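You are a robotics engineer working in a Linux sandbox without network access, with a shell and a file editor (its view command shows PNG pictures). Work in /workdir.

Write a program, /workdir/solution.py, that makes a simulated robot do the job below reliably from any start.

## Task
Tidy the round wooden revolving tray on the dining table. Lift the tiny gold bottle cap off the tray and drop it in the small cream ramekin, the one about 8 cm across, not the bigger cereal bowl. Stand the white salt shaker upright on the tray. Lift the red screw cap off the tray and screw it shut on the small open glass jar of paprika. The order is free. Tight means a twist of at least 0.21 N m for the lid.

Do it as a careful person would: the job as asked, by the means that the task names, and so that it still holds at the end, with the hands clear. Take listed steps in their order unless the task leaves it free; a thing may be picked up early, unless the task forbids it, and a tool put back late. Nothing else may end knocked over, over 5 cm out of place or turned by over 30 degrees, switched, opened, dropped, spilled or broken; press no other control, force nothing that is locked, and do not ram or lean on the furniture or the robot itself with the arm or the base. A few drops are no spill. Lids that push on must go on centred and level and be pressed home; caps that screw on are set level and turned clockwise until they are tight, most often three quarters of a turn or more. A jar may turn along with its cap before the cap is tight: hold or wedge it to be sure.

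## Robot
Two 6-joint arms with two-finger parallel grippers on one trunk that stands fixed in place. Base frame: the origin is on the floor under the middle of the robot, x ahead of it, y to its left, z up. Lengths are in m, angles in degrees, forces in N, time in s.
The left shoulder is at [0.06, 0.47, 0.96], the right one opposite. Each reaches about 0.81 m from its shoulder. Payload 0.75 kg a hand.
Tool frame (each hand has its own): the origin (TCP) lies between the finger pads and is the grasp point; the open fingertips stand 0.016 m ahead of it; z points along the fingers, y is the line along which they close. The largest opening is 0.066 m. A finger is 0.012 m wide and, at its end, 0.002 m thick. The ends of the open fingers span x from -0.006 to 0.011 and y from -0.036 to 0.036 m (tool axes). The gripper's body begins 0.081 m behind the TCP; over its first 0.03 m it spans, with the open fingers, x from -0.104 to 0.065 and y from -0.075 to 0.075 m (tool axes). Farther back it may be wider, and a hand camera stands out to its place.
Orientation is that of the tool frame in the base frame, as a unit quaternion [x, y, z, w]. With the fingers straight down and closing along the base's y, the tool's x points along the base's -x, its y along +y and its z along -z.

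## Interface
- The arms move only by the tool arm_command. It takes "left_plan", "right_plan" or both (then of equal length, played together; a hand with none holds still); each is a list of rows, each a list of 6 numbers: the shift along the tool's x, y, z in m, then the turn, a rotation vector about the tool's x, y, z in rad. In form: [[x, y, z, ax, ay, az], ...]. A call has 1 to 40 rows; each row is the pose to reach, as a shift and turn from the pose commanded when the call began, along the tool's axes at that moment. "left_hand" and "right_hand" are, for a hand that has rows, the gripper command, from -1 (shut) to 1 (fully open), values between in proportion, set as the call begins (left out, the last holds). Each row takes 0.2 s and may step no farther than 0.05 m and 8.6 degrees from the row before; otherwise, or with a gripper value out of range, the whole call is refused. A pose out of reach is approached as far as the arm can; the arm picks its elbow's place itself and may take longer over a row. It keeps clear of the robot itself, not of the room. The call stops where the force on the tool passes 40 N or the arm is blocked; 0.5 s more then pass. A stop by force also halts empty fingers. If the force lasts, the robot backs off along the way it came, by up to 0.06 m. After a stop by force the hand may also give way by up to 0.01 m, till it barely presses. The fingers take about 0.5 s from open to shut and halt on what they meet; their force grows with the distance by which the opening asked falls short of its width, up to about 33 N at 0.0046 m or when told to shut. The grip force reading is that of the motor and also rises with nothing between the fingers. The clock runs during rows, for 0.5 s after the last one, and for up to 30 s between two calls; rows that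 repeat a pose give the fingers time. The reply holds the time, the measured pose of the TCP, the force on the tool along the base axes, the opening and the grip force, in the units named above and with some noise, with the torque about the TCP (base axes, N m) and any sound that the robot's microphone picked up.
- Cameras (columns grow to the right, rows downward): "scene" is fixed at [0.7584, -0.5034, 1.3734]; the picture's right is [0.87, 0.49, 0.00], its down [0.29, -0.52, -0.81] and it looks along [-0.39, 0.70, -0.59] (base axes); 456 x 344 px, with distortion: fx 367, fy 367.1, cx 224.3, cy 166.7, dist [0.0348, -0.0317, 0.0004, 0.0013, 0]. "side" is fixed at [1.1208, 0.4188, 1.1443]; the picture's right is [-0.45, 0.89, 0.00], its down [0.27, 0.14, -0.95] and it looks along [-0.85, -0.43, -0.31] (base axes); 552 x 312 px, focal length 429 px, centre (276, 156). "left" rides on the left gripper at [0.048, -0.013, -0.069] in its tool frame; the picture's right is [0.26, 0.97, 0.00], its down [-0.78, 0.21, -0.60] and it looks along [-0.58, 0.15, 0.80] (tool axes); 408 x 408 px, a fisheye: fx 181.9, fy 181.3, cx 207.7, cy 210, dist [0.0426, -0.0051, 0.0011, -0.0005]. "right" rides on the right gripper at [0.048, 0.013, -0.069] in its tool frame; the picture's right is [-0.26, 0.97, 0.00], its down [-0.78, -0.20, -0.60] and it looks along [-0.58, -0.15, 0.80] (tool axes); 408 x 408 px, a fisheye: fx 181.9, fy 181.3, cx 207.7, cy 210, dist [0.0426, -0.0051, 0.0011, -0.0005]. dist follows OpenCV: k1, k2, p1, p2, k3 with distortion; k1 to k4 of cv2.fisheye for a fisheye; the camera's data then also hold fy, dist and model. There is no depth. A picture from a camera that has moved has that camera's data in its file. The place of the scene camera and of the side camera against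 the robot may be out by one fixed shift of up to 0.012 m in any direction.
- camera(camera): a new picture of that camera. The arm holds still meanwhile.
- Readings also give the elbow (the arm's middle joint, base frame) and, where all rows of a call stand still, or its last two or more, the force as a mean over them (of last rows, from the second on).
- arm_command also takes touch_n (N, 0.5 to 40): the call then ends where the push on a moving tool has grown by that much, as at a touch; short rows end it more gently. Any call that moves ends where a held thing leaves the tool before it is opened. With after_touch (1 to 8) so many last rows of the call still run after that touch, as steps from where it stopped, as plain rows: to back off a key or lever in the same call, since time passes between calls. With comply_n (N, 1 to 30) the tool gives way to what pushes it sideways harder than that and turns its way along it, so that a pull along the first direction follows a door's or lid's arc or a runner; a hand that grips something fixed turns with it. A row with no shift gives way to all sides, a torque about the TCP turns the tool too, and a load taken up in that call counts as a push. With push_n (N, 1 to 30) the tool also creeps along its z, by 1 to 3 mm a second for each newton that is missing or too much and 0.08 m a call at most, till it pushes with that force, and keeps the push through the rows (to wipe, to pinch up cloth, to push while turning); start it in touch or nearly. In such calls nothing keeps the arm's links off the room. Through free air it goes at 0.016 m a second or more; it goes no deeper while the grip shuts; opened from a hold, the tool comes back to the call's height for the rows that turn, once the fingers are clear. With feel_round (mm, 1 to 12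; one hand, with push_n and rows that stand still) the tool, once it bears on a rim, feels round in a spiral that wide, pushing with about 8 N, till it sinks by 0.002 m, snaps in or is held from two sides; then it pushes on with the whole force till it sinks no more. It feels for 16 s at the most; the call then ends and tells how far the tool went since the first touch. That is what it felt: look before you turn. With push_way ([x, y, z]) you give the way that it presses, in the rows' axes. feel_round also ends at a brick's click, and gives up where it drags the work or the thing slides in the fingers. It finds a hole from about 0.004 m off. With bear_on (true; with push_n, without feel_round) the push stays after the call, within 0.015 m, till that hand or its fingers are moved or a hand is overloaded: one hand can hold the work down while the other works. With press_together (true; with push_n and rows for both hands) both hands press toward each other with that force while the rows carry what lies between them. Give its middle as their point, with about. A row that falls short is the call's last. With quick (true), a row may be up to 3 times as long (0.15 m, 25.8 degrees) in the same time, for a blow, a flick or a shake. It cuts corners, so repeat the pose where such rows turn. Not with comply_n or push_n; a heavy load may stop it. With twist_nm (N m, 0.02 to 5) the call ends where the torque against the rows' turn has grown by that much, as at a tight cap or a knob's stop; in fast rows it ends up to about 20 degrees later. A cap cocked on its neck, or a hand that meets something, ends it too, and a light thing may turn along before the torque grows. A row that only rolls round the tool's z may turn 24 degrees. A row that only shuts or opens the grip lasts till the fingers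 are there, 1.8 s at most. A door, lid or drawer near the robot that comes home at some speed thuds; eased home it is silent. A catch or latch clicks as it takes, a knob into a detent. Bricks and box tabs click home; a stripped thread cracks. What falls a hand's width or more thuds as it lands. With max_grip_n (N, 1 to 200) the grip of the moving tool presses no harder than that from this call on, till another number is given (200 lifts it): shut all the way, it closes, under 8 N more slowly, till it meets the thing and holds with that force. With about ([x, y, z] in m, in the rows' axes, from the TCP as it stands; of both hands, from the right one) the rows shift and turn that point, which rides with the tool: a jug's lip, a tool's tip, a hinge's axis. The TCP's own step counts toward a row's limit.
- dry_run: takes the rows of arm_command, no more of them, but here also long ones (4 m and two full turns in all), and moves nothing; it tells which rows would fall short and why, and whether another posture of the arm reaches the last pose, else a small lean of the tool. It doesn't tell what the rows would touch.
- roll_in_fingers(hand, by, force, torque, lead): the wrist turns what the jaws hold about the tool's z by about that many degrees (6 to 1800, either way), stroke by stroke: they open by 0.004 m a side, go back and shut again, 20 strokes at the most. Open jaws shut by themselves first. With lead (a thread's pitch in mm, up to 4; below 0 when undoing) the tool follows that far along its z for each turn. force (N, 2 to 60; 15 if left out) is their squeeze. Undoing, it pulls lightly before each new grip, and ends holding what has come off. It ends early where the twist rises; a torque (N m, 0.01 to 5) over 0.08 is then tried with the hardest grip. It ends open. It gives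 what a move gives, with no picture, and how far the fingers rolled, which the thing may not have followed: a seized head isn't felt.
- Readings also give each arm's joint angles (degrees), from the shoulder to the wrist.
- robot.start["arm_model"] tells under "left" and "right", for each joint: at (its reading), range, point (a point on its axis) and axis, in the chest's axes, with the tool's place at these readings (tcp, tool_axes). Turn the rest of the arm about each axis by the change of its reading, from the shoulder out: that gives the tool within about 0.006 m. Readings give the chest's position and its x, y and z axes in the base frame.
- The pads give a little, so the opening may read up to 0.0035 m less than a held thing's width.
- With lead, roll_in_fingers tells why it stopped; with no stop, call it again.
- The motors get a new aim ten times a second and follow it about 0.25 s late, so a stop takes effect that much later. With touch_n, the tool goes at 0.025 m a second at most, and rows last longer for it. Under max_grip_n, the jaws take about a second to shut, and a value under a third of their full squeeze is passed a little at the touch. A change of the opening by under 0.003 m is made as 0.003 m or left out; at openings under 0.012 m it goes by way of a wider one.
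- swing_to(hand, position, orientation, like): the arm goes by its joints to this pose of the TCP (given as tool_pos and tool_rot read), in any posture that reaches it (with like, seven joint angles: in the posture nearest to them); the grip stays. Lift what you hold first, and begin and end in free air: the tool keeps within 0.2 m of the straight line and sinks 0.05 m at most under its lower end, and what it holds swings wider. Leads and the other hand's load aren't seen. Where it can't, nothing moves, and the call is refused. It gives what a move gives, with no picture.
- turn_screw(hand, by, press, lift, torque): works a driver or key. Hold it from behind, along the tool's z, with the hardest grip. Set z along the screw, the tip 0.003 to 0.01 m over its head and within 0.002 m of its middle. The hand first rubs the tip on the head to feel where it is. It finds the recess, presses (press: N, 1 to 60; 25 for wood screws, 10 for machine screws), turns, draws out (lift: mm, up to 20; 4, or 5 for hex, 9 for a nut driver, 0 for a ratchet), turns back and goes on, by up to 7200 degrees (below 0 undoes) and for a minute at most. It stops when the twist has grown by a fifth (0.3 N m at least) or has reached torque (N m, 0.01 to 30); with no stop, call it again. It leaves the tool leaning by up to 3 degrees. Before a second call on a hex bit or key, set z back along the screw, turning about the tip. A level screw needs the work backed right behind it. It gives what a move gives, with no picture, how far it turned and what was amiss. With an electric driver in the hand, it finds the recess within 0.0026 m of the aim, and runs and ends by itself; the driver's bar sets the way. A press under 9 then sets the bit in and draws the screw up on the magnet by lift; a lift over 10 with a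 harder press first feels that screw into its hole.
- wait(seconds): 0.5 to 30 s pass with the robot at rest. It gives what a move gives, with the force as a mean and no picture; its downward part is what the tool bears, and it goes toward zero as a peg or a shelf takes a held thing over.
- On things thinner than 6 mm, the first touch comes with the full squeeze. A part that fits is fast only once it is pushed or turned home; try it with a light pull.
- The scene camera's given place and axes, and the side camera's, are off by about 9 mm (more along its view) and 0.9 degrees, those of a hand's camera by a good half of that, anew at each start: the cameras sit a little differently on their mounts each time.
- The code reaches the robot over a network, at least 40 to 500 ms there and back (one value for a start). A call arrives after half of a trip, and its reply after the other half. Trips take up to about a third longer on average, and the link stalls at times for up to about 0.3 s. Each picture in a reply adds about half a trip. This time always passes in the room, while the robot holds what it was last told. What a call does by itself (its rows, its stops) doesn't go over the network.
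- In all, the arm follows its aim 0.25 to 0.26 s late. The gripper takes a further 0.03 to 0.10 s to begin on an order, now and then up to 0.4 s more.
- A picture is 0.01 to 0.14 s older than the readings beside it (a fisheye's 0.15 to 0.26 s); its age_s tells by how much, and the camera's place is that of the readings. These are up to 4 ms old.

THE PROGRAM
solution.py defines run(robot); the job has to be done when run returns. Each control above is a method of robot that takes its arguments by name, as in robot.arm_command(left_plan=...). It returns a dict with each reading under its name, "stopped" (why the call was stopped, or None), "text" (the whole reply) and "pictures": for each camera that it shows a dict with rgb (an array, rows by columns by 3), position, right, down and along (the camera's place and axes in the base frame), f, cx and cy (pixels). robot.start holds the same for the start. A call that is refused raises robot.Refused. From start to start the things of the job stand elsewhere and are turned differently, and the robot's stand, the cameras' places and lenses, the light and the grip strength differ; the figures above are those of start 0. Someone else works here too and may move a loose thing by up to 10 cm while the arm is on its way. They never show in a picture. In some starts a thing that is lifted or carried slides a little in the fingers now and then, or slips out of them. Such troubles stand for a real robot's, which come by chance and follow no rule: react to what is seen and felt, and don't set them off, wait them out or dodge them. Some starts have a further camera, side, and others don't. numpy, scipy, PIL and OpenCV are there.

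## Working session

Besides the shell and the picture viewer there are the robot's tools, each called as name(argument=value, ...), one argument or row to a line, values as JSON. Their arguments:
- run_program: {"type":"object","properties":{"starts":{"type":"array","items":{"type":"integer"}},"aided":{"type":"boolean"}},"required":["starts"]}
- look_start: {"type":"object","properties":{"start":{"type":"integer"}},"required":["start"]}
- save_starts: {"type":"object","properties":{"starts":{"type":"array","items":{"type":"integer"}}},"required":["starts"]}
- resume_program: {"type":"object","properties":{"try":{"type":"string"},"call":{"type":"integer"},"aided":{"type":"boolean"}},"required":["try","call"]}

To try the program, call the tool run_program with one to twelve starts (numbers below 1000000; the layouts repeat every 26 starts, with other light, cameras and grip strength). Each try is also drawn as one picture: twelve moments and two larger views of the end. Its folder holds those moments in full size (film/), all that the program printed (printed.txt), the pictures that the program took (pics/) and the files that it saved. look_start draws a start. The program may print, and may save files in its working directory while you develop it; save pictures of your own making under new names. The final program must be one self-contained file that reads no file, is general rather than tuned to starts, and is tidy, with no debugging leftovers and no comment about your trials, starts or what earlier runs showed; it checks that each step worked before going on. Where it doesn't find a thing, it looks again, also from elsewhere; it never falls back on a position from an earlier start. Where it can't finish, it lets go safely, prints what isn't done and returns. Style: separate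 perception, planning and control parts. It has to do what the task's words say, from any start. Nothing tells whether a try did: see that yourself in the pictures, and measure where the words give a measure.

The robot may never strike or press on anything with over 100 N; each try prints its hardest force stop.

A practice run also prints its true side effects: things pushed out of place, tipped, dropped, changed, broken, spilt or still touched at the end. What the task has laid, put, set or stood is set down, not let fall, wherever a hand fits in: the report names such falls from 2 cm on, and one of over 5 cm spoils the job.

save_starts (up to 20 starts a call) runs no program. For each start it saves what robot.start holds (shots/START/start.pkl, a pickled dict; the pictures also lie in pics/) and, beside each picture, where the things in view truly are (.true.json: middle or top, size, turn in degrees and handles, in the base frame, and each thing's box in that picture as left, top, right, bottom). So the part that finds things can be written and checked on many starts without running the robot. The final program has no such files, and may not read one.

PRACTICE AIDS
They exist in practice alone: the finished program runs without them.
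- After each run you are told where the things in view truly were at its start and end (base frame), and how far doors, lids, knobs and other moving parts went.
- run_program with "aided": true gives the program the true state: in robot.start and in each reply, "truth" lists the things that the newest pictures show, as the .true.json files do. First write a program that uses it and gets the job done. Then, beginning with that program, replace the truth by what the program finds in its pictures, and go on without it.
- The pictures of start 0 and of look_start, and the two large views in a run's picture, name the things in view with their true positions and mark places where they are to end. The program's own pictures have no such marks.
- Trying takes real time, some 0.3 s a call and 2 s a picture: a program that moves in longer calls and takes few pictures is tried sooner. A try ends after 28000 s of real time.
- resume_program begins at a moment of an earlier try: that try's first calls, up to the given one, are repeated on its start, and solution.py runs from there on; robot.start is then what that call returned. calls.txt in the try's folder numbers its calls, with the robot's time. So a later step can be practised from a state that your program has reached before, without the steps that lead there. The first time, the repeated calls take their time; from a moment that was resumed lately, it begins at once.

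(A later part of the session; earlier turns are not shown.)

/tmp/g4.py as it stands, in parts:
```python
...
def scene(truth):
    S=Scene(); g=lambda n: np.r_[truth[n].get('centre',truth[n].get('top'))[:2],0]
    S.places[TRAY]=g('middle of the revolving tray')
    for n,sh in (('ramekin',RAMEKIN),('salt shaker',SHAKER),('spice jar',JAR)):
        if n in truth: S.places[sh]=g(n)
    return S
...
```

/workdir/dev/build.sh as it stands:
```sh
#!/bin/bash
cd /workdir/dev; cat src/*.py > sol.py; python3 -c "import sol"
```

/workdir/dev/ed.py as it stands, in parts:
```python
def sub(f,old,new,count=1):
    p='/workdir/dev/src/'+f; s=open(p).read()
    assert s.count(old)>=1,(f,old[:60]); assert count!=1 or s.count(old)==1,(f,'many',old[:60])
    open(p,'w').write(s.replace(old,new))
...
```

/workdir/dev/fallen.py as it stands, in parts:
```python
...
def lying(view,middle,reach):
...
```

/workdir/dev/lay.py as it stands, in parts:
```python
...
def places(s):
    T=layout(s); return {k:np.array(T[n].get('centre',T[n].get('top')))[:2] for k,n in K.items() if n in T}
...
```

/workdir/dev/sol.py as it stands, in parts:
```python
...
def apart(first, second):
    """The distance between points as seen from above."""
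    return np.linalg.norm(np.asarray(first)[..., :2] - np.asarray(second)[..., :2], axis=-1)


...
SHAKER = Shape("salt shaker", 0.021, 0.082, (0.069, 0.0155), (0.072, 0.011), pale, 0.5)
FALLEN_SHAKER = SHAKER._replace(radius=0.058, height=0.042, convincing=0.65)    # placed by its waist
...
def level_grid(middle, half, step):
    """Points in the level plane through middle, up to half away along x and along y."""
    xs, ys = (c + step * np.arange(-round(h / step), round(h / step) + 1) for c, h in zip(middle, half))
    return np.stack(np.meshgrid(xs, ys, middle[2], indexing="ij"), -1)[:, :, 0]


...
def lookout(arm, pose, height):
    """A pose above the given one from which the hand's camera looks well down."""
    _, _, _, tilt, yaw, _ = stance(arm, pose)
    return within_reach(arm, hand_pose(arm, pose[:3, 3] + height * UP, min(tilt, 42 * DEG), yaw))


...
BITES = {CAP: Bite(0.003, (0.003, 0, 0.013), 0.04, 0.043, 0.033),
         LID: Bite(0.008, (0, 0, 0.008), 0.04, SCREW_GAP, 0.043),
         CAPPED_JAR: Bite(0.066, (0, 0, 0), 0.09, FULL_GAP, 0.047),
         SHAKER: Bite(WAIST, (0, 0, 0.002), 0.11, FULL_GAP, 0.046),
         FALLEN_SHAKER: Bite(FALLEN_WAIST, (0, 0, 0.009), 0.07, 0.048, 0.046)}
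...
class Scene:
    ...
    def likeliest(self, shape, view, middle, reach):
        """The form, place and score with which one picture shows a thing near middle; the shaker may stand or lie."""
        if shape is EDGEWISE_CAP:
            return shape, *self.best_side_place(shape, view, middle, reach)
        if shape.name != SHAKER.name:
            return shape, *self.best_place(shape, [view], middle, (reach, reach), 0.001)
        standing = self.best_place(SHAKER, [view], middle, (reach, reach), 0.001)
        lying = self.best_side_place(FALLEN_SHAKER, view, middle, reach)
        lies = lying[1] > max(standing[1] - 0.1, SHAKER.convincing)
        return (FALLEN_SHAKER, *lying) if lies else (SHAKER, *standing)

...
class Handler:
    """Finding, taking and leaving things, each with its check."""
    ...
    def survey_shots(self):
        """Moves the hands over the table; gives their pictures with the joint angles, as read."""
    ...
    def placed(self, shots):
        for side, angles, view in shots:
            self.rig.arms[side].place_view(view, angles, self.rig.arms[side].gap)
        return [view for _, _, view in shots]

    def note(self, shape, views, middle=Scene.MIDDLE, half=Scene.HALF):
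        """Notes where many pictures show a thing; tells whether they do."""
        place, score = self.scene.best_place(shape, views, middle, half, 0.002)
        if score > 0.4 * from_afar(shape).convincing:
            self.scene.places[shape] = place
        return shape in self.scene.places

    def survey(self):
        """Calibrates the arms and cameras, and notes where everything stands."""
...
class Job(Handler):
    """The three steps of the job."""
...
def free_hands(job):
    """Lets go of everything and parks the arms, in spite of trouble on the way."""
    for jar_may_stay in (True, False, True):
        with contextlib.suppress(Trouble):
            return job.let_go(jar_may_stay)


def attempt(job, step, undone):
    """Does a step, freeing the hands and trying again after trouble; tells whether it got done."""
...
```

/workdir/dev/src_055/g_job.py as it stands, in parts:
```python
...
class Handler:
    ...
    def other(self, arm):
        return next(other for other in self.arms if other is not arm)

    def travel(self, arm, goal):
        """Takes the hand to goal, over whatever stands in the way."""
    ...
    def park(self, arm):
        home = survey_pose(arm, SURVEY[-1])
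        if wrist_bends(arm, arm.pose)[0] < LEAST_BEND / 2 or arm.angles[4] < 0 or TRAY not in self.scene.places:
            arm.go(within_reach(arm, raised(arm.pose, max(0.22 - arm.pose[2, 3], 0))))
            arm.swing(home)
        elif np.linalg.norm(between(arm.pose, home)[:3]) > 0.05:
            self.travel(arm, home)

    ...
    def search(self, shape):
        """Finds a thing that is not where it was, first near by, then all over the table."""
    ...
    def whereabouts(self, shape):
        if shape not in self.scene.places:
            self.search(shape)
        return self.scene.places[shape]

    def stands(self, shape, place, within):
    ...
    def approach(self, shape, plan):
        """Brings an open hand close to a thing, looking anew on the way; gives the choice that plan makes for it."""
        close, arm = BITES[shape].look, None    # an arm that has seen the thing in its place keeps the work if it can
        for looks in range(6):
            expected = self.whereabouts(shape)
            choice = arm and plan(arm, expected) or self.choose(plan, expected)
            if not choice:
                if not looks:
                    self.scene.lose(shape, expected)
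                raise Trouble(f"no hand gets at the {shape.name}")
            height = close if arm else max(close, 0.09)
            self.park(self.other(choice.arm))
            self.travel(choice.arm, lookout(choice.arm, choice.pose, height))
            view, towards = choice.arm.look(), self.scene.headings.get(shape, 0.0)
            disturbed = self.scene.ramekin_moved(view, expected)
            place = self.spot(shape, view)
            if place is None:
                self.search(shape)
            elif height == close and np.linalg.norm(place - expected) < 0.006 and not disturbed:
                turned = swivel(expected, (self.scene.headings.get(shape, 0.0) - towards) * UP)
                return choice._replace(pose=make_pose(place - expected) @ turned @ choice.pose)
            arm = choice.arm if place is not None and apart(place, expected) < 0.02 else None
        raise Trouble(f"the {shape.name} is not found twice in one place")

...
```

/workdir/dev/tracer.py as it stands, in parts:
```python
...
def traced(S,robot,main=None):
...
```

```bash
cd /workdir; cp -r dev/src dev/src_057 2>/dev/null; PYTHONPATH=/workdir/dev python3 - <<'E'
from ed import *
sub('g_job.py','''        close, arm = BITES[shape].look, None    # an arm that has seen the thing in its place keeps the work if it can
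        for looks in range(6):
''','''        close, arm = BITES[shape].look, None    # an arm that has seen the thing in its place keeps the work if it can
        hidden = False                          # seen in its place from elsewhere only, as before a lamp's gleam
        for looks in range(6):
''')
sub('g_job.py','''            height = close if arm else max(close, 0.09)
            self.park(self.other(choice.arm))
            self.travel(choice.arm, lookout(choice.arm, choice.pose, height))
''','''            height = close if arm or hidden else max(close, 0.09)
            self.park(self.other(choice.arm))
            self.travel(choice.arm, lookout(choice.arm, choice.pose, height))
            if hidden:
                return choice
''')
sub('g_job.py','''                self.search(shape)
            elif height == close and''','''                self.search(shape)
                hidden = np.linalg.norm(self.scene.places[shape] - expected) < 0.006
            elif height == close and''')
E
dev/build.sh; cat dev/devsol.py; ls dev/*.py; sed -n 1,80p dev/trace.py 2>/dev/null
```

```text
import sys; sys.path.insert(0,'/workdir/dev')
import sol, tracer
def run(robot):
    tracer.traced(sol,robot)
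dev/beside.py
dev/captest.py
dev/colours.py
dev/crop.py
dev/devsol.py
dev/ds.py
dev/ed.py
dev/epi.py
dev/errfit.py
dev/exp.py
dev/exp2.py
dev/exp3.py
dev/exp4.py
dev/exp5.py
dev/exp6.py
dev/exp7.py
dev/fallen.py
dev/geo.py
dev/h2.py
dev/h3.py
dev/holdmap.py
dev/jt.py
dev/kin0.py
dev/lag.py
dev/lag2.py
dev/lay.py
dev/lib0.py
dev/mont.py
dev/ortho.py
dev/pecks.py
dev/plantest.py
dev/rec.py
dev/replay.py
dev/rescuetest.py
dev/rimtest.py
dev/seats.py
dev/sfm.py
dev/sheet.py
dev/sol.py
dev/sol_019.py
dev/sol_020.py
dev/sol_057.py
dev/study.py
dev/summary.py
dev/survey2.py
dev/survtest.py
dev/tl.py
dev/tracer.py
dev/verdict.py
```

```bash
cd /workdir; cat dev/tracer.py; cat > solution.py <<'E'
import sys; sys.path.insert(0,'/workdir/dev')
import sol, tracer
import numpy as np
def only_shaker(robot):
    job = sol.Job(robot)
    fit = sol.shaker_fit
    stays = sol.Handler.stays
    def loud(self, shape, view):
        place = self.scene.places[shape]
        waists = sol.level_grid(place + sol.BITES[shape].height * sol.UP, (0.005, 0.005), 0.001).reshape(-1, 3)
        print('stays', shape.name, fit(view, waists, sol.UP)[0].max())
        return stays(self, shape, view)
    sol.Handler.stays = loud
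    job.survey()
    job.scene.places.pop(sol.JAR, None); job.scene.places.pop(sol.LID, None); job.scene.places.pop(sol.CAP, None)
    job.note(sol.CAPPED_JAR, job.placed(job.survey_shots()))
    print({k.name: v.round(3) for k, v in job.scene.places.items()})
    sol.attempt(job, job.stand_shaker, 'shaker')
    sol.free_hands(job)
sol.run = only_shaker
def run(robot):
    tracer.traced(sol, robot)
E
```

```text
"""dev only: wraps the program with a call log and a trace"""
import sys,pickle,functools,traceback,copy,time
sys.path.insert(0,'/workdir/dev')
import numpy as np
np.set_printoptions(precision=1,suppress=True,linewidth=220)
K={'tray':'middle of the revolving tray','bottle cap':'bottle cap','red cap':'lid','jar':'spice jar','capped jar':'spice jar','ramekin':'ramekin','salt shaker':'salt shaker'}
class Rec:
    def __init__(s,robot,out):
        s.r=robot; s.start=robot.start; s.Refused=robot.Refused; s.log=[('start',{},robot.start)]; s.truth={}; s.seen(robot.start); s.out=out; s.t=0; s.job=None; s.extra=[]
    def seen(s,r):
        for t in r.get('truth') or []: s.truth[t['name']]=t
    def __getattr__(s,n):
        f=getattr(s.r,n)
        def g(**kw):
            try: r=f(**kw)
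            except Exception as e:
                s.out('  ! %s refused: %s'%(n,e)); raise
            s.log.append((n,kw,r)); s.seen(r); s.t=r.get('time',s.t)
            s.extra.append((len(s.log)-1,dict(copy.deepcopy(s.job.rig.calibration.length_errors),level=copy.deepcopy(s.job.rig.calibration.level_errors)) if s.job else {}))
            o=[]
            for side in ('left','right'):
                if side+'_plan' in kw or kw.get('hand')==side:
                    try:
                        a=s.job.rig.arms[side]; s.job.rig.readings.update(r); P=a.pose; st=s.S.stance(a,P)
                        o.append('%s p%s t%.0f y%.0f l%.0f F%s T%.2f g%.1f'%(side[0],P[:3,3]*1000,*(st[3:]/s.S.DEG),np.round(r[side+'_force']).astype(int),a.twist,a.gap*1000))
                    except Exception as e: o.append(repr(e))
            opts={k:v for k,v in kw.items() if not k.endswith('_plan')}
            rows=max([len(v) for k,v in kw.items() if k.endswith('_plan')],default=0)
            notes=[(k,v) for k,v in r.items() if 'reach' in k or 'sound' in k or 'heard' in k]
            s.out('  [%d %.1fs] %s%s %s %s %s %s'%(len(s.log)-1,s.t,n[:3],rows or '',{k:(round(v,2) if isinstance(v,float) else v) for k,v in opts.items() if not isinstance(v,list)} or '',' | '.join(o),('STOP '+r['stopped'][:90]) if r.get('stopped') else '',notes or ''))
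            return r
        return g
def show(S,v):
    if isinstance(v,S.Shape): return v.name
    if isinstance(v,S.Arm): return v.side
    if isinstance(v,S.Choice): return 'Choice(%.0f %s t%.0f y%.0f)'%(v.cost,v.arm.side,*(S.stance(v.arm,v.pose)[3:5]/S.DEG))
    if isinstance(v,np.ndarray) and v.shape==(4,4): return 'P'+str(v[:3,3]*1000)
    if isinstance(v,np.ndarray) and v.shape==(3,): return str(v*1000)
    if isinstance(v,(float,np.floating)): return '%.3f'%v
    if isinstance(v,tuple) and not hasattr(v,'_fields'): return '('+' '.join(show(S,x) for x in v)+')'
    if isinstance(v,(bool,np.bool_,int,str,type(None))): return str(v)
    return '.'
def traced(S,robot,main=None):
    f=open('trace.txt','w'); depth=[0]
    def out(t): f.write(' '*depth[0]+t+'\n'); f.flush()
    rec=Rec(robot,out); rec.S=S
    def wrap(owner,name,quiet=False):
        g=getattr(owner,name)
        @functools.wraps(g)
        def h(*a,**k):
            t='%s(%s)'%(name,' '.join(x for x in (show(S,x) for x in a) if x!='.'))
            if not quiet: out('> '+t); depth[0]+=1
            try: r=g(*a,**k)
            except S.Trouble as e:
                if not quiet: depth[0]-=1
                if not getattr(e,'told',0): e.told=1; out('TROUBLE in %s: %s'%(t,e)); rec.nt=getattr(rec,'__dict__').get('nt',0)+1; rec.nt<=6 and print('[%d] T: %s'%(len(rec.log)-1,str(e)[:100]))
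                raise
            if not quiet: depth[0]-=1
            if quiet or r is not None:
                extra=''
                if name=='best_place':
                    tr=rec.truth.get(K.get(a[1].name)); t='best_place(%s)'%a[1].name
                    if tr and r[0] is not None: extra=' err %s'%((r[0][:2]-np.array(tr.get('centre',tr.get('top')))[:2])*1000)
                out('= %s -> %s%s'%(t if quiet else name,show(S,r),extra))
            return r
        setattr(owner,name,h)
    for c in (S.Handler,S.Job):
        for n,g in list(vars(c).items()):
            if callable(g) and not isinstance(g,staticmethod) and not n.startswith('_') and n not in ('other','placed','whereabouts','spot','note','tray_angle','travel','park','withdraw'): wrap(c,n)
    wrap(S.Scene,'best_place',True); wrap(S.Scene,'best_side_place',True); wrap(S.Scene,'rescue',True); wrap(S.Scene,'station',True); wrap(S.Calibration,'fit',True)
    for n in getattr(S,'TRACE',('jar_axis','lid_from_above','lid_from_beside','cap_shows_in','screwing_stroke','pinpoint')):
        if hasattr(S,n): wrap(S,n,True)
    init=S.Job.__init__
    def init2(self,r): rec.job=self; init(self,r)
    S.Job.__init__=init2
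    try: (main or S.run)(rec)
    except Exception: out(traceback.format_exc()); print(traceback.format_exc()[-350:])
    finally:
        print('calls',len(rec.log),'pics',sum(n=='camera' for n,_,_ in rec.log),'time %.0f'%rec.t)
        j=rec.job
        pickle.dump(dict(log=rec.log,extra=rec.extra,values=j.rig.calibration.values,places={k.name:v for k,v in j.scene.places.items()}),open('log.pkl','wb'))
```

resume_program(
  try="057_start276",
  call=282,
)

```text
start 276: the program ran to its end; ended at 618 s after 119 calls; force stops 0; side effects: none; picture: runs/059_start276/film.png
truly, at the start (base frame, m): bottle cap middle [0.512, -0.139, 0.78], turned -155.0 degrees; ramekin middle [0.399, 0.044, 0.77], turned 180.0 degrees; salt shaker middle [0.325, -0.449, 0.791], turned -136.0 degrees; middle of the revolving tray top [0.45, -0.209, 0.777], turned 0.0 degrees; spice jar middle [0.31, -0.006, 0.8], turned 139.0 degrees; revolving tray top middle [0.45, -0.209, 0.772], turned to -0.0 degrees (shut 0.0, open 360.0); lid middle [0.4, -0.139, 0.786], turned 0.0 degrees; sugar tin lid middle [0.7, -0.499, 0.831], turned 0.0 degrees
truly, at the end (base frame, m): bottle cap middle [0.398, 0.047, 0.759], turned -107.0 degrees; ramekin middle [0.399, 0.044, 0.77], turned 180.0 degrees; salt shaker middle [0.454, -0.212, 0.818], turned -90.0 degrees; middle of the revolving tray top [0.45, -0.209, 0.777], turned 0.0 degrees; spice jar middle [0.31, -0.004, 0.8], turned 138.0 degrees; mug middle [0.413, -0.696, 0.796], turned -160.0 degrees; revolving tray top middle [0.45, -0.209, 0.772], turned to -0.1 degrees (shut 0.0, open 360.0)
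truly, parts that move: revolving tray top turns from 0 (shut) to 360 (open) degrees: -0 at the start, -0.5 to 0.8 on the way, -0.1 at the end
{'tray': array([ 0.4, -0.2,  0. ]), 'ramekin': array([0.4, 0. , 0. ]), 'salt shaker': array([ 0.3, -0.5,  0. ]), 'jar': array([ 0.3, -0. ,  0. ])}
stays salt shaker 0.4695928048808254
stays salt shaker 0.48781923438984104
stays salt shaker 0.5198211911666141
calls 120 pics 51 time 618
```

```bash
cd /workdir; grep -n "stand_shaker" runs/059_start276/trace.txt | head -2; awk '/> stand_shaker/{p=1} p' runs/059_start276/trace.txt | cut -c1-170 | head -110
```

```text
88:> stand_shaker()
> stand_shaker()
 > look_round(tray)
    [75 559.3s] arm11  r p[ 449.5 -211.3  205.3] t0 y0 l-0 F[-14 -12  -4] T0.03 g65.9  
    [76 560.6s] arm3  r p[ 447.6 -209.8  200.2] t-0 y0 l-0 F[2 2 5] T-0.04 g65.9  
    [77 560.6s] cam {'camera': 'right'}   
  = best_place(tray) -> ([ 448. -211.    0.] 0.420)
 = look_round -> True
 > fetch(salt shaker 72)
  > choose([ 300. -518.    0.])
  = choose -> Choice(0 right t0 y-0)
  > pick(salt shaker)
   > approach(salt shaker)
    > choose([ 300. -518.    0.])
    = choose -> Choice(0 right t0 y-0)
      [78 564.8s] arm12  r p[ 303.6 -516.5  171.3] t0 y-1 l1 F[13 -1  0] T-0.01 g65.9  
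      [79 564.8s] cam {'camera': 'right'}   
    = best_place(salt shaker) -> ([ 301. -515.    0.] 0.549)
    = best_side_place(salt shaker [ 300. -518.    0.] 0.125) -> ([ 182. -511.    0.] 0.519)
    > search(salt shaker)
     > look_round(salt shaker)
        [80 567.0s] arm4  r p[ 306.  -514.8  202.6] t1 y-2 l2 F[  2   1 -10] T0.04 g65.9  
        [81 568.3s] arm3  r p[ 300.6 -515.1  201.1] t0 y-1 l1 F[13 -4 -1] T0.01 g65.9  
        [82 568.3s] cam {'camera': 'right'}   
      = best_place(salt shaker) -> ([ 300. -515.    0.] 0.682)
      = best_side_place(salt shaker [ 300. -518.    0.] 0.160) -> ([ 182. -490.    0.] 0.508)
     = look_round -> True
    > choose([ 300. -515.    0.])
    = choose -> Choice(0 right t0 y-0)
      [83 570.7s] arm3  r p[ 298.2 -512.7  200.8] t-0 y-1 l1 F[12 -3  2] T-0.05 g65.9  
      [84 572.2s] arm4  r p[ 302.1 -513.6  173.2] t1 y-1 l1 F[0 0 6] T-0.13 g65.9  
   = approach -> Choice(0 right t0 y-0)
   > straddle_tall(right salt shaker P[ 300. -515.   60.] 0.066)
      [85 573.9s] arm5  r p[ 301.4 -514.3  121.6] t0 y-1 l0 F[1 0 8] T-0.12 g65.9  
      [86 573.9s] cam {'camera': 'right'}   
    > stays(salt shaker)
    = stays -> True
      [87 575.7s] arm4  r p[ 300.5 -514.7   99.9] t0 y-0 l0 F[1 1 7] T0.06 g65.9  
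      [88 575.7s] cam {'camera': 'right'}   
    > stays(salt shaker)
    = stays -> True
      [89 577.3s] arm3  r p[ 300.7 -515.4   80.6] t0 y-0 l0 F[ 2 -1  8] T-0.08 g65.9  
      [90 577.3s] cam {'camera': 'right'}   
    > stays(salt shaker)
    = stays -> True
      [91 578.9s] arm3  r p[ 299.2 -515.5   68.2] t0 y-0 l0 F[ 2 -1  7] T-0.14 g65.9  
      [92 580.2s] arm3  r p[ 299.1 -514.8   59.1] t-0 y-0 l-0 F[2 0 6] T-0.10 g65.9  
     [93 581.5s] arm2 {'right_hand': -1.0} r p[ 299.1 -514.8   58.9] t-0 y0 l-0 F[0 0 7] T-0.13 g31.4  
  = pick -> Choice(0 right t0 y-0)
 = fetch -> Choice(0 right t0 y-0)
 > set_down(right [ 448. -211.   27.])
  > bring(right P[ 448.  -211.    85.9])
     [94 583.4s] arm5  r p[ 297.9 -513.4   97.1] t-0 y0 l0 F[ -1   0 -11] T-0.03 g31.4  
     [95 586.1s] arm10  r p[ 397.3 -418.1  138. ] t-0 y0 l-0 F[-13  -4  -1] T0.05 g31.4  
     [96 589.4s] arm13  r p[ 446.  -213.4  119.3] t-1 y-0 l-0 F[-14 -12  -1] T0.02 g31.4  
     [97 590.7s] arm3  r p[ 449.3 -211.6  114.1] t-0 y-0 l-0 F[-7 -4  2] T0.01 g31.4  
   > land(right P[ 448.  -211.    85.9])
      [98 591.8s] arm2  r p[ 448.3 -212.2  110.3] t-0 y-0 l-0 F[4 2 4] T-0.02 g31.4  
      [99 592.9s] arm2  r p[ 447.8 -211.9  107.8] t-0 y0 l-0 F[1 0 5] T-0.03 g31.4  
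      [100 594.0s] arm2  r p[ 447.5 -212.   105.2] t0 y0 l-0 F[2 1 5] T-0.03 g31.4  
      [101 595.1s] arm2  r p[ 447.3 -212.   101.7] t-0 y0 l-0 F[-1 -1  4] T-0.04 g31.4  
      [102 596.2s] arm2  r p[ 447.3 -212.1   99.6] t-0 y0 l-0 F[3 1 5] T-0.03 g31.4  
      [103 597.3s] arm2  r p[ 447.1 -212.1   96.7] t-0 y-0 l-0 F[3 2 5] T-0.01 g31.4  
      [104 598.4s] arm2  r p[ 447.  -212.1   94.2] t-0 y-0 l-0 F[1 0 4] T-0.04 g31.4  
      [105 599.5s] arm2  r p[ 447.5 -211.9   92.3] t-0 y-0 l-0 F[2 1 6] T-0.05 g31.4  
      [106 600.6s] arm2  r p[ 447.  -212.    89.5] t-0 y-0 l-0 F[3 1 5] T-0.05 g31.4  
      [107 601.7s] arm2  r p[ 447.  -212.4   86.2] t-0 y-0 l-0 F[0 1 5] T-0.03 g31.4  
      [108 602.8s] arm2  r p[ 447.4 -212.1   84.2] t-0 y-0 l-0 F[ 0 -1  6] T-0.03 g31.4  
      [109 603.9s] arm2  r p[ 447.7 -211.9   84.1] t-0 y-0 l-0 F[-1  0 10] T-0.05 g31.4  
      [110 605.0s] arm2  r p[ 448.2 -211.5   84.1] t0 y-0 l-0 F[ 6  3 16] T-0.02 g31.4  
      [111 605.8s] arm1  r p[ 448.1 -211.8   84.5] t0 y0 l-0 F[-6 -4  0] T-0.03 g31.4  
      [112 607.1s] arm2 {'right_hand': 1.0} r p[ 447.9 -213.5   84.5] t-0 y0 l-1 F[-7 -5 -1] T-0.01 g65.5  
      [113 608.8s] arm5  r p[ 447.  -213.7  136.7] t-1 y0 l-1 F[ 1 -1 -9] T0.06 g65.5  
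 > stands(salt shaker [ 448. -211.   27.] 0.066)
  > look_round(salt shaker)
     [114 610.8s] arm6  r p[ 444.7 -211.3  198.8] t-2 y0 l-1 F[ 0 -1 -8] T-0.01 g65.5  
     [115 612.0s] arm3  r p[ 448.2 -210.2  200.6] t-0 y-0 l-0 F[16 13  2] T0.00 g65.5  
     [116 612.0s] cam {'camera': 'right'}   
   = best_place(salt shaker) -> ([ 449. -213.   27.] 0.852)
   = best_side_place(salt shaker [ 449.3 -211.1   27. ] 0.160) -> ([ 431.3 -240.1   27. ] 0.360)
  = look_round -> True
 = stands -> True
> let_go(True)
   [117 614.1s] arm3  r p[ 447.9 -210.8  204. ] t-0 y-0 l-0 F[ 0  1 -7] T0.03 g65.5  
   [118 616.8s] arm10  r p[ 317.  -458.8  334.4] t2 y-0 l1 F[12  2  6] T-0.01 g65.5  
   [119 618.1s] arm3  r p[ 308.1 -467.8  331.4] t1 y-0 l0 F[12  2  5] T0.04 g65.5  
```

```bash
cd /workdir; PYTHONPATH=/workdir/dev python3 - <<'E'
from ed import *
sub('e_plan.py','''        lies = lying[1] > max(standing[1] - 0.1, SHAKER.convincing)
''','''        rivals = [place for place in (middle, standing[0]) if place is not None]
        stray = lying[0] is None or apart(rivals, lying[0]).min() > 0.08    # then it has to convince by itself
        lies = lying[1] > max(standing[1] - 0.1, (FALLEN_SHAKER if stray else SHAKER).convincing)
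''')
sub('g_job.py','''        hidden = False                          # seen in its place from elsewhere only, as before a lamp's gleam
''','''        hidden = False                          # whether it shows in its place, but only from elsewhere
''')
E
dev/build.sh; awk 'length>120' dev/sol.py; python3 /tmp/unused.py; diff dev/sol_057.py dev/sol.py
```

```text
unused run
995c995,997
<         lies = lying[1] > max(standing[1] - 0.1, SHAKER.convincing)
---
>         rivals = [place for place in (middle, standing[0]) if place is not None]
>         stray = lying[0] is None or apart(rivals, lying[0]).min() > 0.08    # then it has to convince by itself
>         lies = lying[1] > max(standing[1] - 0.1, (FALLEN_SHAKER if stray else SHAKER).convincing)
1755a1758
>         hidden = False                          # whether it shows in its place, but only from elsewhere
1763c1766
<             height = close if arm else max(close, 0.09)
---
>             height = close if arm or hidden else max(close, 0.09)
1765a1769,1770
>             if hidden:
>                 return choice
1770a1776
>                 hidden = np.linalg.norm(self.scene.places[shape] - expected) < 0.006
```

resume_program(
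  try="057_start276",
  call=282,
)

```text
start 276: the program ran to its end; ended at 613 s after 114 calls; force stops 0; side effects: none; picture: runs/060_start276/film.png
truly, at the start (base frame, m): bottle cap middle [0.512, -0.139, 0.78], turned -155.0 degrees; ramekin middle [0.399, 0.044, 0.77], turned 180.0 degrees; salt shaker middle [0.325, -0.449, 0.791], turned -136.0 degrees; middle of the revolving tray top [0.45, -0.209, 0.777], turned 0.0 degrees; spice jar middle [0.31, -0.006, 0.8], turned 139.0 degrees; revolving tray top middle [0.45, -0.209, 0.772], turned to -0.0 degrees (shut 0.0, open 360.0); lid middle [0.4, -0.139, 0.786], turned 0.0 degrees; sugar tin lid middle [0.7, -0.499, 0.831], turned 0.0 degrees
truly, at the end (base frame, m): bottle cap middle [0.398, 0.047, 0.759], turned -107.0 degrees; ramekin middle [0.399, 0.044, 0.77], turned 180.0 degrees; salt shaker middle [0.453, -0.213, 0.818], turned -88.0 degrees; middle of the revolving tray top [0.45, -0.209, 0.777], turned 0.0 degrees; spice jar middle [0.31, -0.004, 0.8], turned 138.0 degrees; mug middle [0.413, -0.696, 0.796], turned -160.0 degrees; revolving tray top middle [0.45, -0.209, 0.772], turned to -0.4 degrees (shut 0.0, open 360.0)
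truly, parts that move: revolving tray top turns from 0 (shut) to 360 (open) degrees: -0 at the start, -0.4 to 0.3 on the way, -0.4 at the end
{'tray': array([ 0.4, -0.2,  0. ]), 'ramekin': array([0.4, 0. , 0. ]), 'salt shaker': array([ 0.3, -0.5,  0. ]), 'jar': array([ 0.3, -0. ,  0. ])}
stays salt shaker 0.49497665281867553
stays salt shaker 0.5157366233408008
stays salt shaker 0.53389763358314
calls 115 pics 50 time 613
```

```bash
cd /workdir; awk '/> approach/{p=1} p' runs/060_start276/trace.txt | cut -c1-140 | head -9; dev/build.sh; cp dev/sol.py solution.py; cp dev/sol.py dev/sol_061.py; md5sum solution.py dev/sol.py; wc -l solution.py; awk 'length>120' solution.py; grep -n "open(\|import " solution.py
```

```text
   > approach(salt shaker)
    > choose([ 300. -518.    0.])
    = choose -> Choice(0 right t0 y-0)
      [78 565.1s] arm12  r p[ 303.4 -516.1  170.7] t0 y-1 l1 F[13  0  0] T-0.01 g65.9  
      [79 565.1s] cam {'camera': 'right'}   
    = best_place(salt shaker) -> ([ 301. -515.    0.] 0.554)
    = best_side_place(salt shaker [ 300. -518.    0.] 0.125) -> ([ 182. -478.    0.] 0.536)
   = approach -> Choice(0 right t0 y-1)
   > straddle_tall(right salt shaker P[ 301. -515.   60.] 0.066)
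c2701c6c3e27ee4685a920fdea14b065  solution.py
c2701c6c3e27ee4685a920fdea14b065  dev/sol.py
2289 solution.py
6:import contextlib
7:import functools
8:import itertools
9:from collections import Counter
10:from typing import Callable, NamedTuple
12:import cv2
13:import numpy as np
14:from scipy.ndimage import maximum_filter1d
15:from scipy.spatial.transform import Rotation
```

run_program(
  starts=[288,289,290,291,292,293,294,295,296,297,298,299],
)

```text
start 288: the program ran to its end; ended at 405 s after 262 calls; force stops 0; side effects: none; picture: runs/061_start288/film.png
truly, at the start (base frame, m): bottle cap middle [0.508, 0.201, 0.78], turned 140.0 degrees; ramekin middle [0.39, 0.361, 0.77], turned 111.0 degrees; salt shaker middle [0.604, -0.108, 0.791], turned -63.0 degrees; middle of the revolving tray top [0.503, 0.134, 0.777], turned 45.0 degrees; spice jar middle [0.227, 0.334, 0.8], turned 21.0 degrees; lid middle [0.418, 0.148, 0.786], turned 45.0 degrees; revolving tray top middle [0.503, 0.134, 0.772], turned to -0.0 degrees (shut 0.0, open 360.0); blue dish cloth middle [0.621, 0.438, 0.751], its own corners [[0.843, 0.448, 0.751], [0.62, 0.652, 0.752], [0.41, 0.432, 0.751], [0.633, 0.227, 0.751]], 100% lying open
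truly, at the end (base frame, m): bottle cap middle [0.39, 0.361, 0.759], turned 152.0 degrees; ramekin middle [0.39, 0.361, 0.77], turned 111.0 degrees; salt shaker middle [0.473, 0.088, 0.818], turned -43.0 degrees; middle of the revolving tray top [0.503, 0.134, 0.777], turned 44.0 degrees; spice jar middle [0.228, 0.335, 0.8], turned 22.0 degrees; lid middle [0.228, 0.335, 0.845], turned 150.0 degrees
truly, parts that move: revolving tray top turns from 0 (shut) to 360 (open) degrees: -0 at the start, -0.9 to 0.2 on the way, -0.9 at the end

start 289: the program ran to its end; ended at 343 s after 257 calls; force stops 0; side effects: none; picture: runs/061_start289/film.png
truly, at the start (base frame, m): bottle cap middle [0.362, -0.273, 0.78], turned -41.0 degrees; ramekin middle [0.542, 0.026, 0.77], turned -174.0 degrees; salt shaker middle [0.39, -0.441, 0.791], turned -32.0 degrees; middle of the revolving tray top [0.45, -0.227, 0.777], turned 0.0 degrees; spice jar middle [0.341, -0.053, 0.8], turned 166.0 degrees; lid middle [0.4, -0.157, 0.786], turned 0.0 degrees; revolving tray top middle [0.45, -0.227, 0.772], turned to -0.0 degrees (shut 0.0, open 360.0)
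truly, at the end (base frame, m): bottle cap middle [0.539, 0.029, 0.759], turned 108.0 degrees; ramekin middle [0.542, 0.026, 0.77], turned -174.0 degrees; salt shaker middle [0.457, -0.229, 0.818], turned -5.0 degrees; middle of the revolving tray top [0.45, -0.227, 0.777], turned -1.0 degrees; spice jar middle [0.342, -0.048, 0.8], turned 164.0 degrees; mug middle [0.413, -0.696, 0.796], turned -160.0 degrees; revolving tray top middle [0.45, -0.227, 0.772], turned to -1.0 degrees (shut 0.0, open 360.0)
truly, parts that move: revolving tray top turns from 0 (shut) to 360 (open) degrees: -0 at the start, -1.2 to 0.3 on the way, -1 at the end

start 290: the program ran to its end; ended at 369 s after 246 calls; force stops 0; side effects: none; picture: runs/061_start290/film.png
truly, at the start (base frame, m): bottle cap middle [0.593, 0.192, 0.78], turned -130.0 degrees; ramekin middle [0.387, 0.329, 0.77], turned -159.0 degrees; salt shaker middle [0.626, -0.173, 0.791], turned -161.0 degrees; middle of the revolving tray top [0.551, 0.086, 0.777], turned 45.0 degrees; spice jar middle [0.322, 0.145, 0.8], turned -2.0 degrees; lid middle [0.466, 0.1, 0.786], turned 45.0 degrees; revolving tray top middle [0.551, 0.086, 0.772], turned to -0.0 degrees (shut 0.0, open 360.0); blue dish cloth middle [0.656, 0.403, 0.751], its own corners [[0.878, 0.412, 0.751], [0.655, 0.617, 0.752], [0.445, 0.396, 0.751], [0.669, 0.192, 0.751]], 100% lying open
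truly, at the end (base frame, m): bottle cap middle [0.387, 0.33, 0.759], turned -93.0 degrees; ramekin middle [0.387, 0.329, 0.77], turned -159.0 degrees; salt shaker middle [0.525, 0.05, 0.818], turned -141.0 degrees; middle of the revolving tray top [0.551, 0.086, 0.777], turned 45.0 degrees; spice jar middle [0.323, 0.144, 0.8], turned -4.0 degrees; lid middle [0.323, 0.144, 0.845], turned 131.0 degrees
truly, parts that move: revolving tray top turns from 0 (shut) to 360 (open) degrees: -0 at the start, -0.4 to 0.8 on the way, 0.3 at the end

start 291: the program ran to its end; ended at 331 s after 241 calls; force stops 0; side effects: none; picture: runs/061_start291/film.png
truly, at the start (base frame, m): bottle cap middle [0.546, -0.021, 0.78], turned 22.0 degrees; ramekin middle [0.437, 0.229, 0.77], turned -39.0 degrees; salt shaker middle [0.626, -0.15, 0.791], turned 20.0 degrees; middle of the revolving tray top [0.586, 0.05, 0.777], turned 45.0 degrees; spice jar middle [0.339, 0.206, 0.8], turned -131.0 degrees; lid middle [0.501, 0.064, 0.786], turned 45.0 degrees; revolving tray top middle [0.586, 0.05, 0.772], turned to -0.0 degrees (shut 0.0, open 360.0); blue dish cloth middle [0.621, 0.438, 0.751], its own corners [[0.843, 0.448, 0.751], [0.62, 0.652, 0.752], [0.41, 0.432, 0.751], [0.633, 0.227, 0.751]], 100% lying open
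truly, at the end (base frame, m): bottle cap middle [0.435, 0.229, 0.759], turned 42.0 degrees; ramekin middle [0.437, 0.229, 0.77], turned -39.0 degrees; salt shaker middle [0.575, 0.027, 0.818], turned -16.0 degrees; middle of the revolving tray top [0.586, 0.05, 0.777], turned 49.0 degrees; spice jar middle [0.342, 0.201, 0.8], turned -131.0 degrees; lid middle [0.342, 0.201, 0.845], turned 143.0 degrees
truly, parts that move: revolving tray top turns from 0 (shut) to 360 (open) degrees: -0 at the start, -0 to 4.3 on the way, 4 at the end

start 292: the program ran to its end; ended at 1272 s after 717 calls; force stops 0; side effects: spice jar tipped; spice jar was pushed out of place; picture: runs/061_start292/film.png
truly, at the start (base frame, m): bottle cap middle [0.405, -0.269, 0.78], turned 30.0 degrees; ramekin middle [0.434, 0.075, 0.77], turned -170.0 degrees; salt shaker middle [0.436, -0.476, 0.791], turned -126.0 degrees; middle of the revolving tray top [0.45, -0.238, 0.777], turned 0.0 degrees; spice jar middle [0.501, -0.018, 0.8], turned 68.0 degrees; lid middle [0.4, -0.168, 0.786], turned 0.0 degrees; revolving tray top middle [0.45, -0.238, 0.772], turned to -0.0 degrees (shut 0.0, open 360.0); sugar tin lid middle [0.7, -0.528, 0.831], turned 0.0 degrees; sugar tin middle [0.7, -0.528, 0.787], turned 0.0 degrees; mug middle [0.413, -0.696, 0.796], turned -160.0 degrees
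truly, at the end (base frame, m): bottle cap middle [0.436, 0.077, 0.759], turned 54.0 degrees; ramekin middle [0.434, 0.075, 0.77], turned -170.0 degrees; salt shaker middle [0.455, -0.241, 0.818], turned -95.0 degrees; middle of the revolving tray top [0.45, -0.238, 0.777], turned -1.0 degrees; spice jar middle [0.268, 0.063, 0.771], turned 120.0 degrees; mug middle [0.413, -0.696, 0.796], turned -160.0 degrees; revolving tray top middle [0.45, -0.238, 0.772], turned to -0.7 degrees (shut 0.0, open 360.0)
truly, parts that move: revolving tray top turns from 0 (shut) to 360 (open) degrees: -0 at the start, -2.4 to -0 on the way, -0.7 at the end
Not done: the red cap is not screwed shut on the jar, because the jar is not to be seen.

start 293: the program ran to its end; ended at 423 s after 245 calls; force stops 0; side effects: none; picture: runs/061_start293/film.png
truly, at the start (base frame, m): bottle cap middle [0.573, 0.156, 0.78], turned 22.0 degrees; ramekin middle [0.292, 0.398, 0.77], turned -7.0 degrees; salt shaker middle [0.643, -0.113, 0.791], turned 141.0 degrees; middle of the revolving tray top [0.501, 0.135, 0.777], turned 45.0 degrees; spice jar middle [0.266, 0.197, 0.8], turned -97.0 degrees; lid middle [0.416, 0.149, 0.786], turned 45.0 degrees; revolving tray top middle [0.501, 0.135, 0.772], turned to -0.0 degrees (shut 0.0, open 360.0); blue dish cloth middle [0.621, 0.438, 0.751], its own corners [[0.843, 0.448, 0.751], [0.619, 0.652, 0.752], [0.41, 0.432, 0.751], [0.633, 0.228, 0.751]], 100% lying open
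truly, at the end (base frame, m): bottle cap middle [0.291, 0.402, 0.759], turned 40.0 degrees; ramekin middle [0.292, 0.398, 0.77], turned -7.0 degrees; salt shaker middle [0.471, 0.102, 0.818], turned 169.0 degrees; middle of the revolving tray top [0.501, 0.135, 0.777], turned 43.0 degrees; spice jar middle [0.264, 0.197, 0.8], turned -97.0 degrees; lid middle [0.264, 0.197, 0.845], turned 125.0 degrees
truly, parts that move: revolving tray top turns from 0 (shut) to 360 (open) degrees: -0 at the start, -2.2 to 0.9 on the way, -2.1 at the end

start 294: the program ran to its end; ended at 321 s after 227 calls; force stops 0; side effects: none; picture: runs/061_start294/film.png
truly, at the start (base frame, m): bottle cap middle [0.606, 0.175, 0.78], turned 36.0 degrees; ramekin middle [0.442, 0.327, 0.77], turned -34.0 degrees; salt shaker middle [0.635, -0.134, 0.791], turned -159.0 degrees; middle of the revolving tray top [0.54, 0.097, 0.777], turned 45.0 degrees; spice jar middle [0.256, 0.174, 0.8], turned 153.0 degrees; lid middle [0.455, 0.111, 0.786], turned 45.0 degrees; revolving tray top middle [0.54, 0.097, 0.772], turned to -0.0 degrees (shut 0.0, open 360.0)
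truly, at the end (base frame, m): bottle cap middle [0.447, 0.328, 0.759], turned 94.0 degrees; ramekin middle [0.442, 0.327, 0.77], turned -34.0 degrees; salt shaker middle [0.516, 0.063, 0.818], turned -141.0 degrees; middle of the revolving tray top [0.54, 0.097, 0.777], turned 47.0 degrees; spice jar middle [0.254, 0.172, 0.8], turned 153.0 degrees; lid middle [0.254, 0.172, 0.845], turned 123.0 degrees
truly, parts that move: revolving tray top turns from 0 (shut) to 360 (open) degrees: -0 at the start, -0.9 to 1.7 on the way, 1.7 at the end

start 295: the program ran to its end; ended at 440 s after 287 calls; force stops 0; side effects: none; picture: runs/061_start295/film.png
truly, at the start (base frame, m): bottle cap middle [0.524, 0.117, 0.78], turned -39.0 degrees; ramekin middle [0.374, 0.377, 0.77], turned 66.0 degrees; salt shaker middle [0.567, -0.119, 0.791], turned -62.0 degrees; middle of the revolving tray top [0.513, 0.123, 0.777], turned 45.0 degrees; spice jar middle [0.338, 0.249, 0.8], turned -143.0 degrees; lid middle [0.429, 0.137, 0.786], turned 45.0 degrees; revolving tray top middle [0.513, 0.123, 0.772], turned to -0.0 degrees (shut 0.0, open 360.0); blue dish cloth middle [0.621, 0.438, 0.751], its own corners [[0.843, 0.448, 0.751], [0.62, 0.652, 0.752], [0.41, 0.432, 0.751], [0.633, 0.227, 0.751]], 100% lying open
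truly, at the end (base frame, m): bottle cap middle [0.38, 0.375, 0.759], turned -14.0 degrees; ramekin middle [0.374, 0.377, 0.77], turned 66.0 degrees; salt shaker middle [0.488, 0.09, 0.818], turned -18.0 degrees; middle of the revolving tray top [0.513, 0.123, 0.777], turned 49.0 degrees; spice jar middle [0.34, 0.248, 0.8], turned -143.0 degrees; lid middle [0.34, 0.248, 0.845], turned 144.0 degrees
truly, parts that move: revolving tray top turns from 0 (shut) to 360 (open) degrees: -0 at the start, -0 to 4.1 on the way, 4 at the end

start 296: the program ran to its end; ended at 410 s after 270 calls; force stops 0; side effects: none; picture: runs/061_start296/film.png
truly, at the start (base frame, m): bottle cap middle [0.414, 0.113, 0.78], turned -63.0 degrees; ramekin middle [0.337, 0.393, 0.77], turned 47.0 degrees; salt shaker middle [0.542, -0.068, 0.791], turned -60.0 degrees; middle of the revolving tray top [0.436, 0.201, 0.777], turned 45.0 degrees; spice jar middle [0.285, 0.315, 0.8], turned -52.0 degrees; lid middle [0.351, 0.215, 0.786], turned 45.0 degrees; revolving tray top middle [0.436, 0.201, 0.772], turned to -0.0 degrees (shut 0.0, open 360.0)
truly, at the end (base frame, m): bottle cap middle [0.339, 0.394, 0.759], turned -25.0 degrees; ramekin middle [0.337, 0.393, 0.77], turned 47.0 degrees; salt shaker middle [0.411, 0.16, 0.818], turned -4.0 degrees; middle of the revolving tray top [0.437, 0.2, 0.777], turned 54.0 degrees; spice jar middle [0.286, 0.317, 0.8], turned -51.0 degrees; lid middle [0.286, 0.317, 0.845], turned 154.0 degrees; revolving tray top middle [0.437, 0.2, 0.772], turned to 8.9 degrees (shut 0.0, open 360.0)
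truly, parts that move: revolving tray top turns from 0 (shut) to 360 (open) degrees: -0 at the start, -0 to 10.1 on the way, 8.9 at the end

start 297: the program ran to its end; ended at 469 s after 311 calls; force stops 0; side effects: none; picture: runs/061_start297/film.png
truly, at the start (base frame, m): bottle cap middle [0.477, 0.108, 0.78], turned 92.0 degrees; ramekin middle [0.414, 0.41, 0.77], turned -116.0 degrees; salt shaker middle [0.585, -0.083, 0.791], turned -105.0 degrees; middle of the revolving tray top [0.521, 0.186, 0.777], turned 45.0 degrees; spice jar middle [0.276, 0.331, 0.8], turned -105.0 degrees; lid middle [0.436, 0.2, 0.786], turned 45.0 degrees; revolving tray top middle [0.521, 0.186, 0.772], turned to -0.0 degrees (shut 0.0, open 360.0)
truly, at the end (base frame, m): bottle cap middle [0.415, 0.412, 0.759], turned 124.0 degrees; ramekin middle [0.414, 0.41, 0.77], turned -116.0 degrees; salt shaker middle [0.523, 0.192, 0.818], turned -101.0 degrees; middle of the revolving tray top [0.521, 0.186, 0.777], turned 44.0 degrees; spice jar middle [0.279, 0.332, 0.8], turned -107.0 degrees; lid middle [0.279, 0.332, 0.845], turned 143.0 degrees
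truly, parts that move: revolving tray top turns from 0 (shut) to 360 (open) degrees: -0 at the start, -1.3 to 1.9 on the way, -1.3 at the end

start 298: the program ran to its end; ended at 443 s after 330 calls; force stops 0; side effects: none; picture: runs/061_start298/film.png
truly, at the start (base frame, m): bottle cap middle [0.561, 0.039, 0.78], turned -176.0 degrees; ramekin middle [0.297, 0.351, 0.77], turned 48.0 degrees; salt shaker middle [0.561, -0.062, 0.791], turned 6.0 degrees; middle of the revolving tray top [0.51, 0.126, 0.777], turned 45.0 degrees; spice jar middle [0.252, 0.235, 0.8], turned -36.0 degrees; lid middle [0.425, 0.141, 0.786], turned 45.0 degrees; revolving tray top middle [0.51, 0.126, 0.772], turned to -0.0 degrees (shut 0.0, open 360.0)
truly, at the end (base frame, m): bottle cap middle [0.295, 0.353, 0.759], turned -138.0 degrees; ramekin middle [0.297, 0.351, 0.77], turned 48.0 degrees; salt shaker middle [0.482, 0.089, 0.818], turned -23.0 degrees; middle of the revolving tray top [0.51, 0.126, 0.777], turned 48.0 degrees; spice jar middle [0.252, 0.236, 0.8], turned -35.0 degrees; lid middle [0.252, 0.236, 0.845], turned 130.0 degrees
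truly, parts that move: revolving tray top turns from 0 (shut) to 360 (open) degrees: -0 at the start, -0 to 2.6 on the way, 2.6 at the end

start 299: the program ran to its end; ended at 428 s after 247 calls; force stops 0; side effects: none; picture: runs/061_start299/film.png
truly, at the start (base frame, m): bottle cap middle [0.484, -0.126, 0.78], turned 178.0 degrees; ramekin middle [0.537, 0.039, 0.77], turned 119.0 degrees; salt shaker middle [0.422, -0.445, 0.791], turned 103.0 degrees; middle of the revolving tray top [0.45, -0.202, 0.777], turned 0.0 degrees; spice jar middle [0.412, 0.068, 0.8], turned -151.0 degrees; lid middle [0.4, -0.132, 0.786], turned 0.0 degrees; revolving tray top middle [0.45, -0.202, 0.772], turned to -0.0 degrees (shut 0.0, open 360.0)
truly, at the end (base frame, m): bottle cap middle [0.532, 0.041, 0.759], turned 160.0 degrees; ramekin middle [0.537, 0.039, 0.77], turned 119.0 degrees; salt shaker middle [0.453, -0.204, 0.818], turned 133.0 degrees; middle of the revolving tray top [0.45, -0.202, 0.777], turned -4.0 degrees; spice jar middle [0.414, 0.068, 0.8], turned -150.0 degrees; mug middle [0.413, -0.696, 0.796], turned -160.0 degrees; revolving tray top middle [0.45, -0.202, 0.772], turned to -4.3 degrees (shut 0.0, open 360.0)
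truly, parts that move: revolving tray top turns from 0 (shut) to 360 (open) degrees: -0 at the start, -4.3 to -0 on the way, -4.3 at the end
```

```bash
cd /workdir; ls runs/061_start292 runs/061_start292/film; ls runs/061_start292/pics/*.png | wc -l; ls runs/061_start292/pics/*.png | xargs -n1 basename | tr '\n' ' ' | cut -c1-1500; echo; sed -n '1,5p' runs/061_start292/calls.txt
```

```text
runs/061_start292:
calls.txt
film
film.png
pics
printed.txt
solution.py

runs/061_start292/film:
00_0s.png
01_37s.png
02_96s.png
03_135s.png
04_199s.png
05_285s.png
06_447s.png
07_624s.png
08_816s.png
09_955s.png
10_1118s.png
11_1272s.png
319
000_left.png 000_right.png 000_scene.png 000_side.png 002_left.png 003_right.png 006_left.png 007_right.png 009_left.png 011_right.png 013_left.png 014_right.png 017_left.png 018_right.png 020_left.png 021_right.png 024_left.png 025_right.png 027_left.png 029_right.png 031_left.png 032_right.png 035_left.png 038_left.png 042_right.png 044_right.png 050_right.png 054_right.png 066_right.png 082_right.png 086_right.png 113_right.png 118_left.png 120_left.png 122_left.png 124_left.png 144_left.png 150_right.png 153_right.png 155_right.png 158_right.png 161_right.png 166_left.png 167_right.png 169_left.png 170_right.png 172_left.png 173_right.png 175_left.png 176_right.png 179_left.png 180_right.png 182_left.png 183_right.png 185_left.png 186_right.png 188_left.png 189_right.png 192_left.png 193_right.png 195_left.png 197_left.png 201_right.png 203_right.png 213_right.png 215_right.png 217_right.png 220_right.png 223_right.png 227_left.png 228_right.png 230_left.png 231_right.png 234_left.png 235_right.png 237_left.png 238_right.png 240_left.png 241_right.png 243_left.png 244_right.png 246_left.png 247_right.png 250_left.png 251_right.png 253_left.png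 254_right.png 256_left.png 258_left.png 262_right.png 264_right.png 267_right.png 269_right.png 272_right.png 275_right.png 278_right.png 282_left.png 283_right.png 285_left.png 287_right.png 289_left.png 290_right.png 292_left.png 293_right.png 295_left.png 296_right.png 298_left.png 299_right.png 301_left.png 302_right.png 305_lef

1 2.7 s arm_command
2 3.1 s camera
3 3.6 s camera
4 6.7 s arm_command
5 7.0 s camera
```

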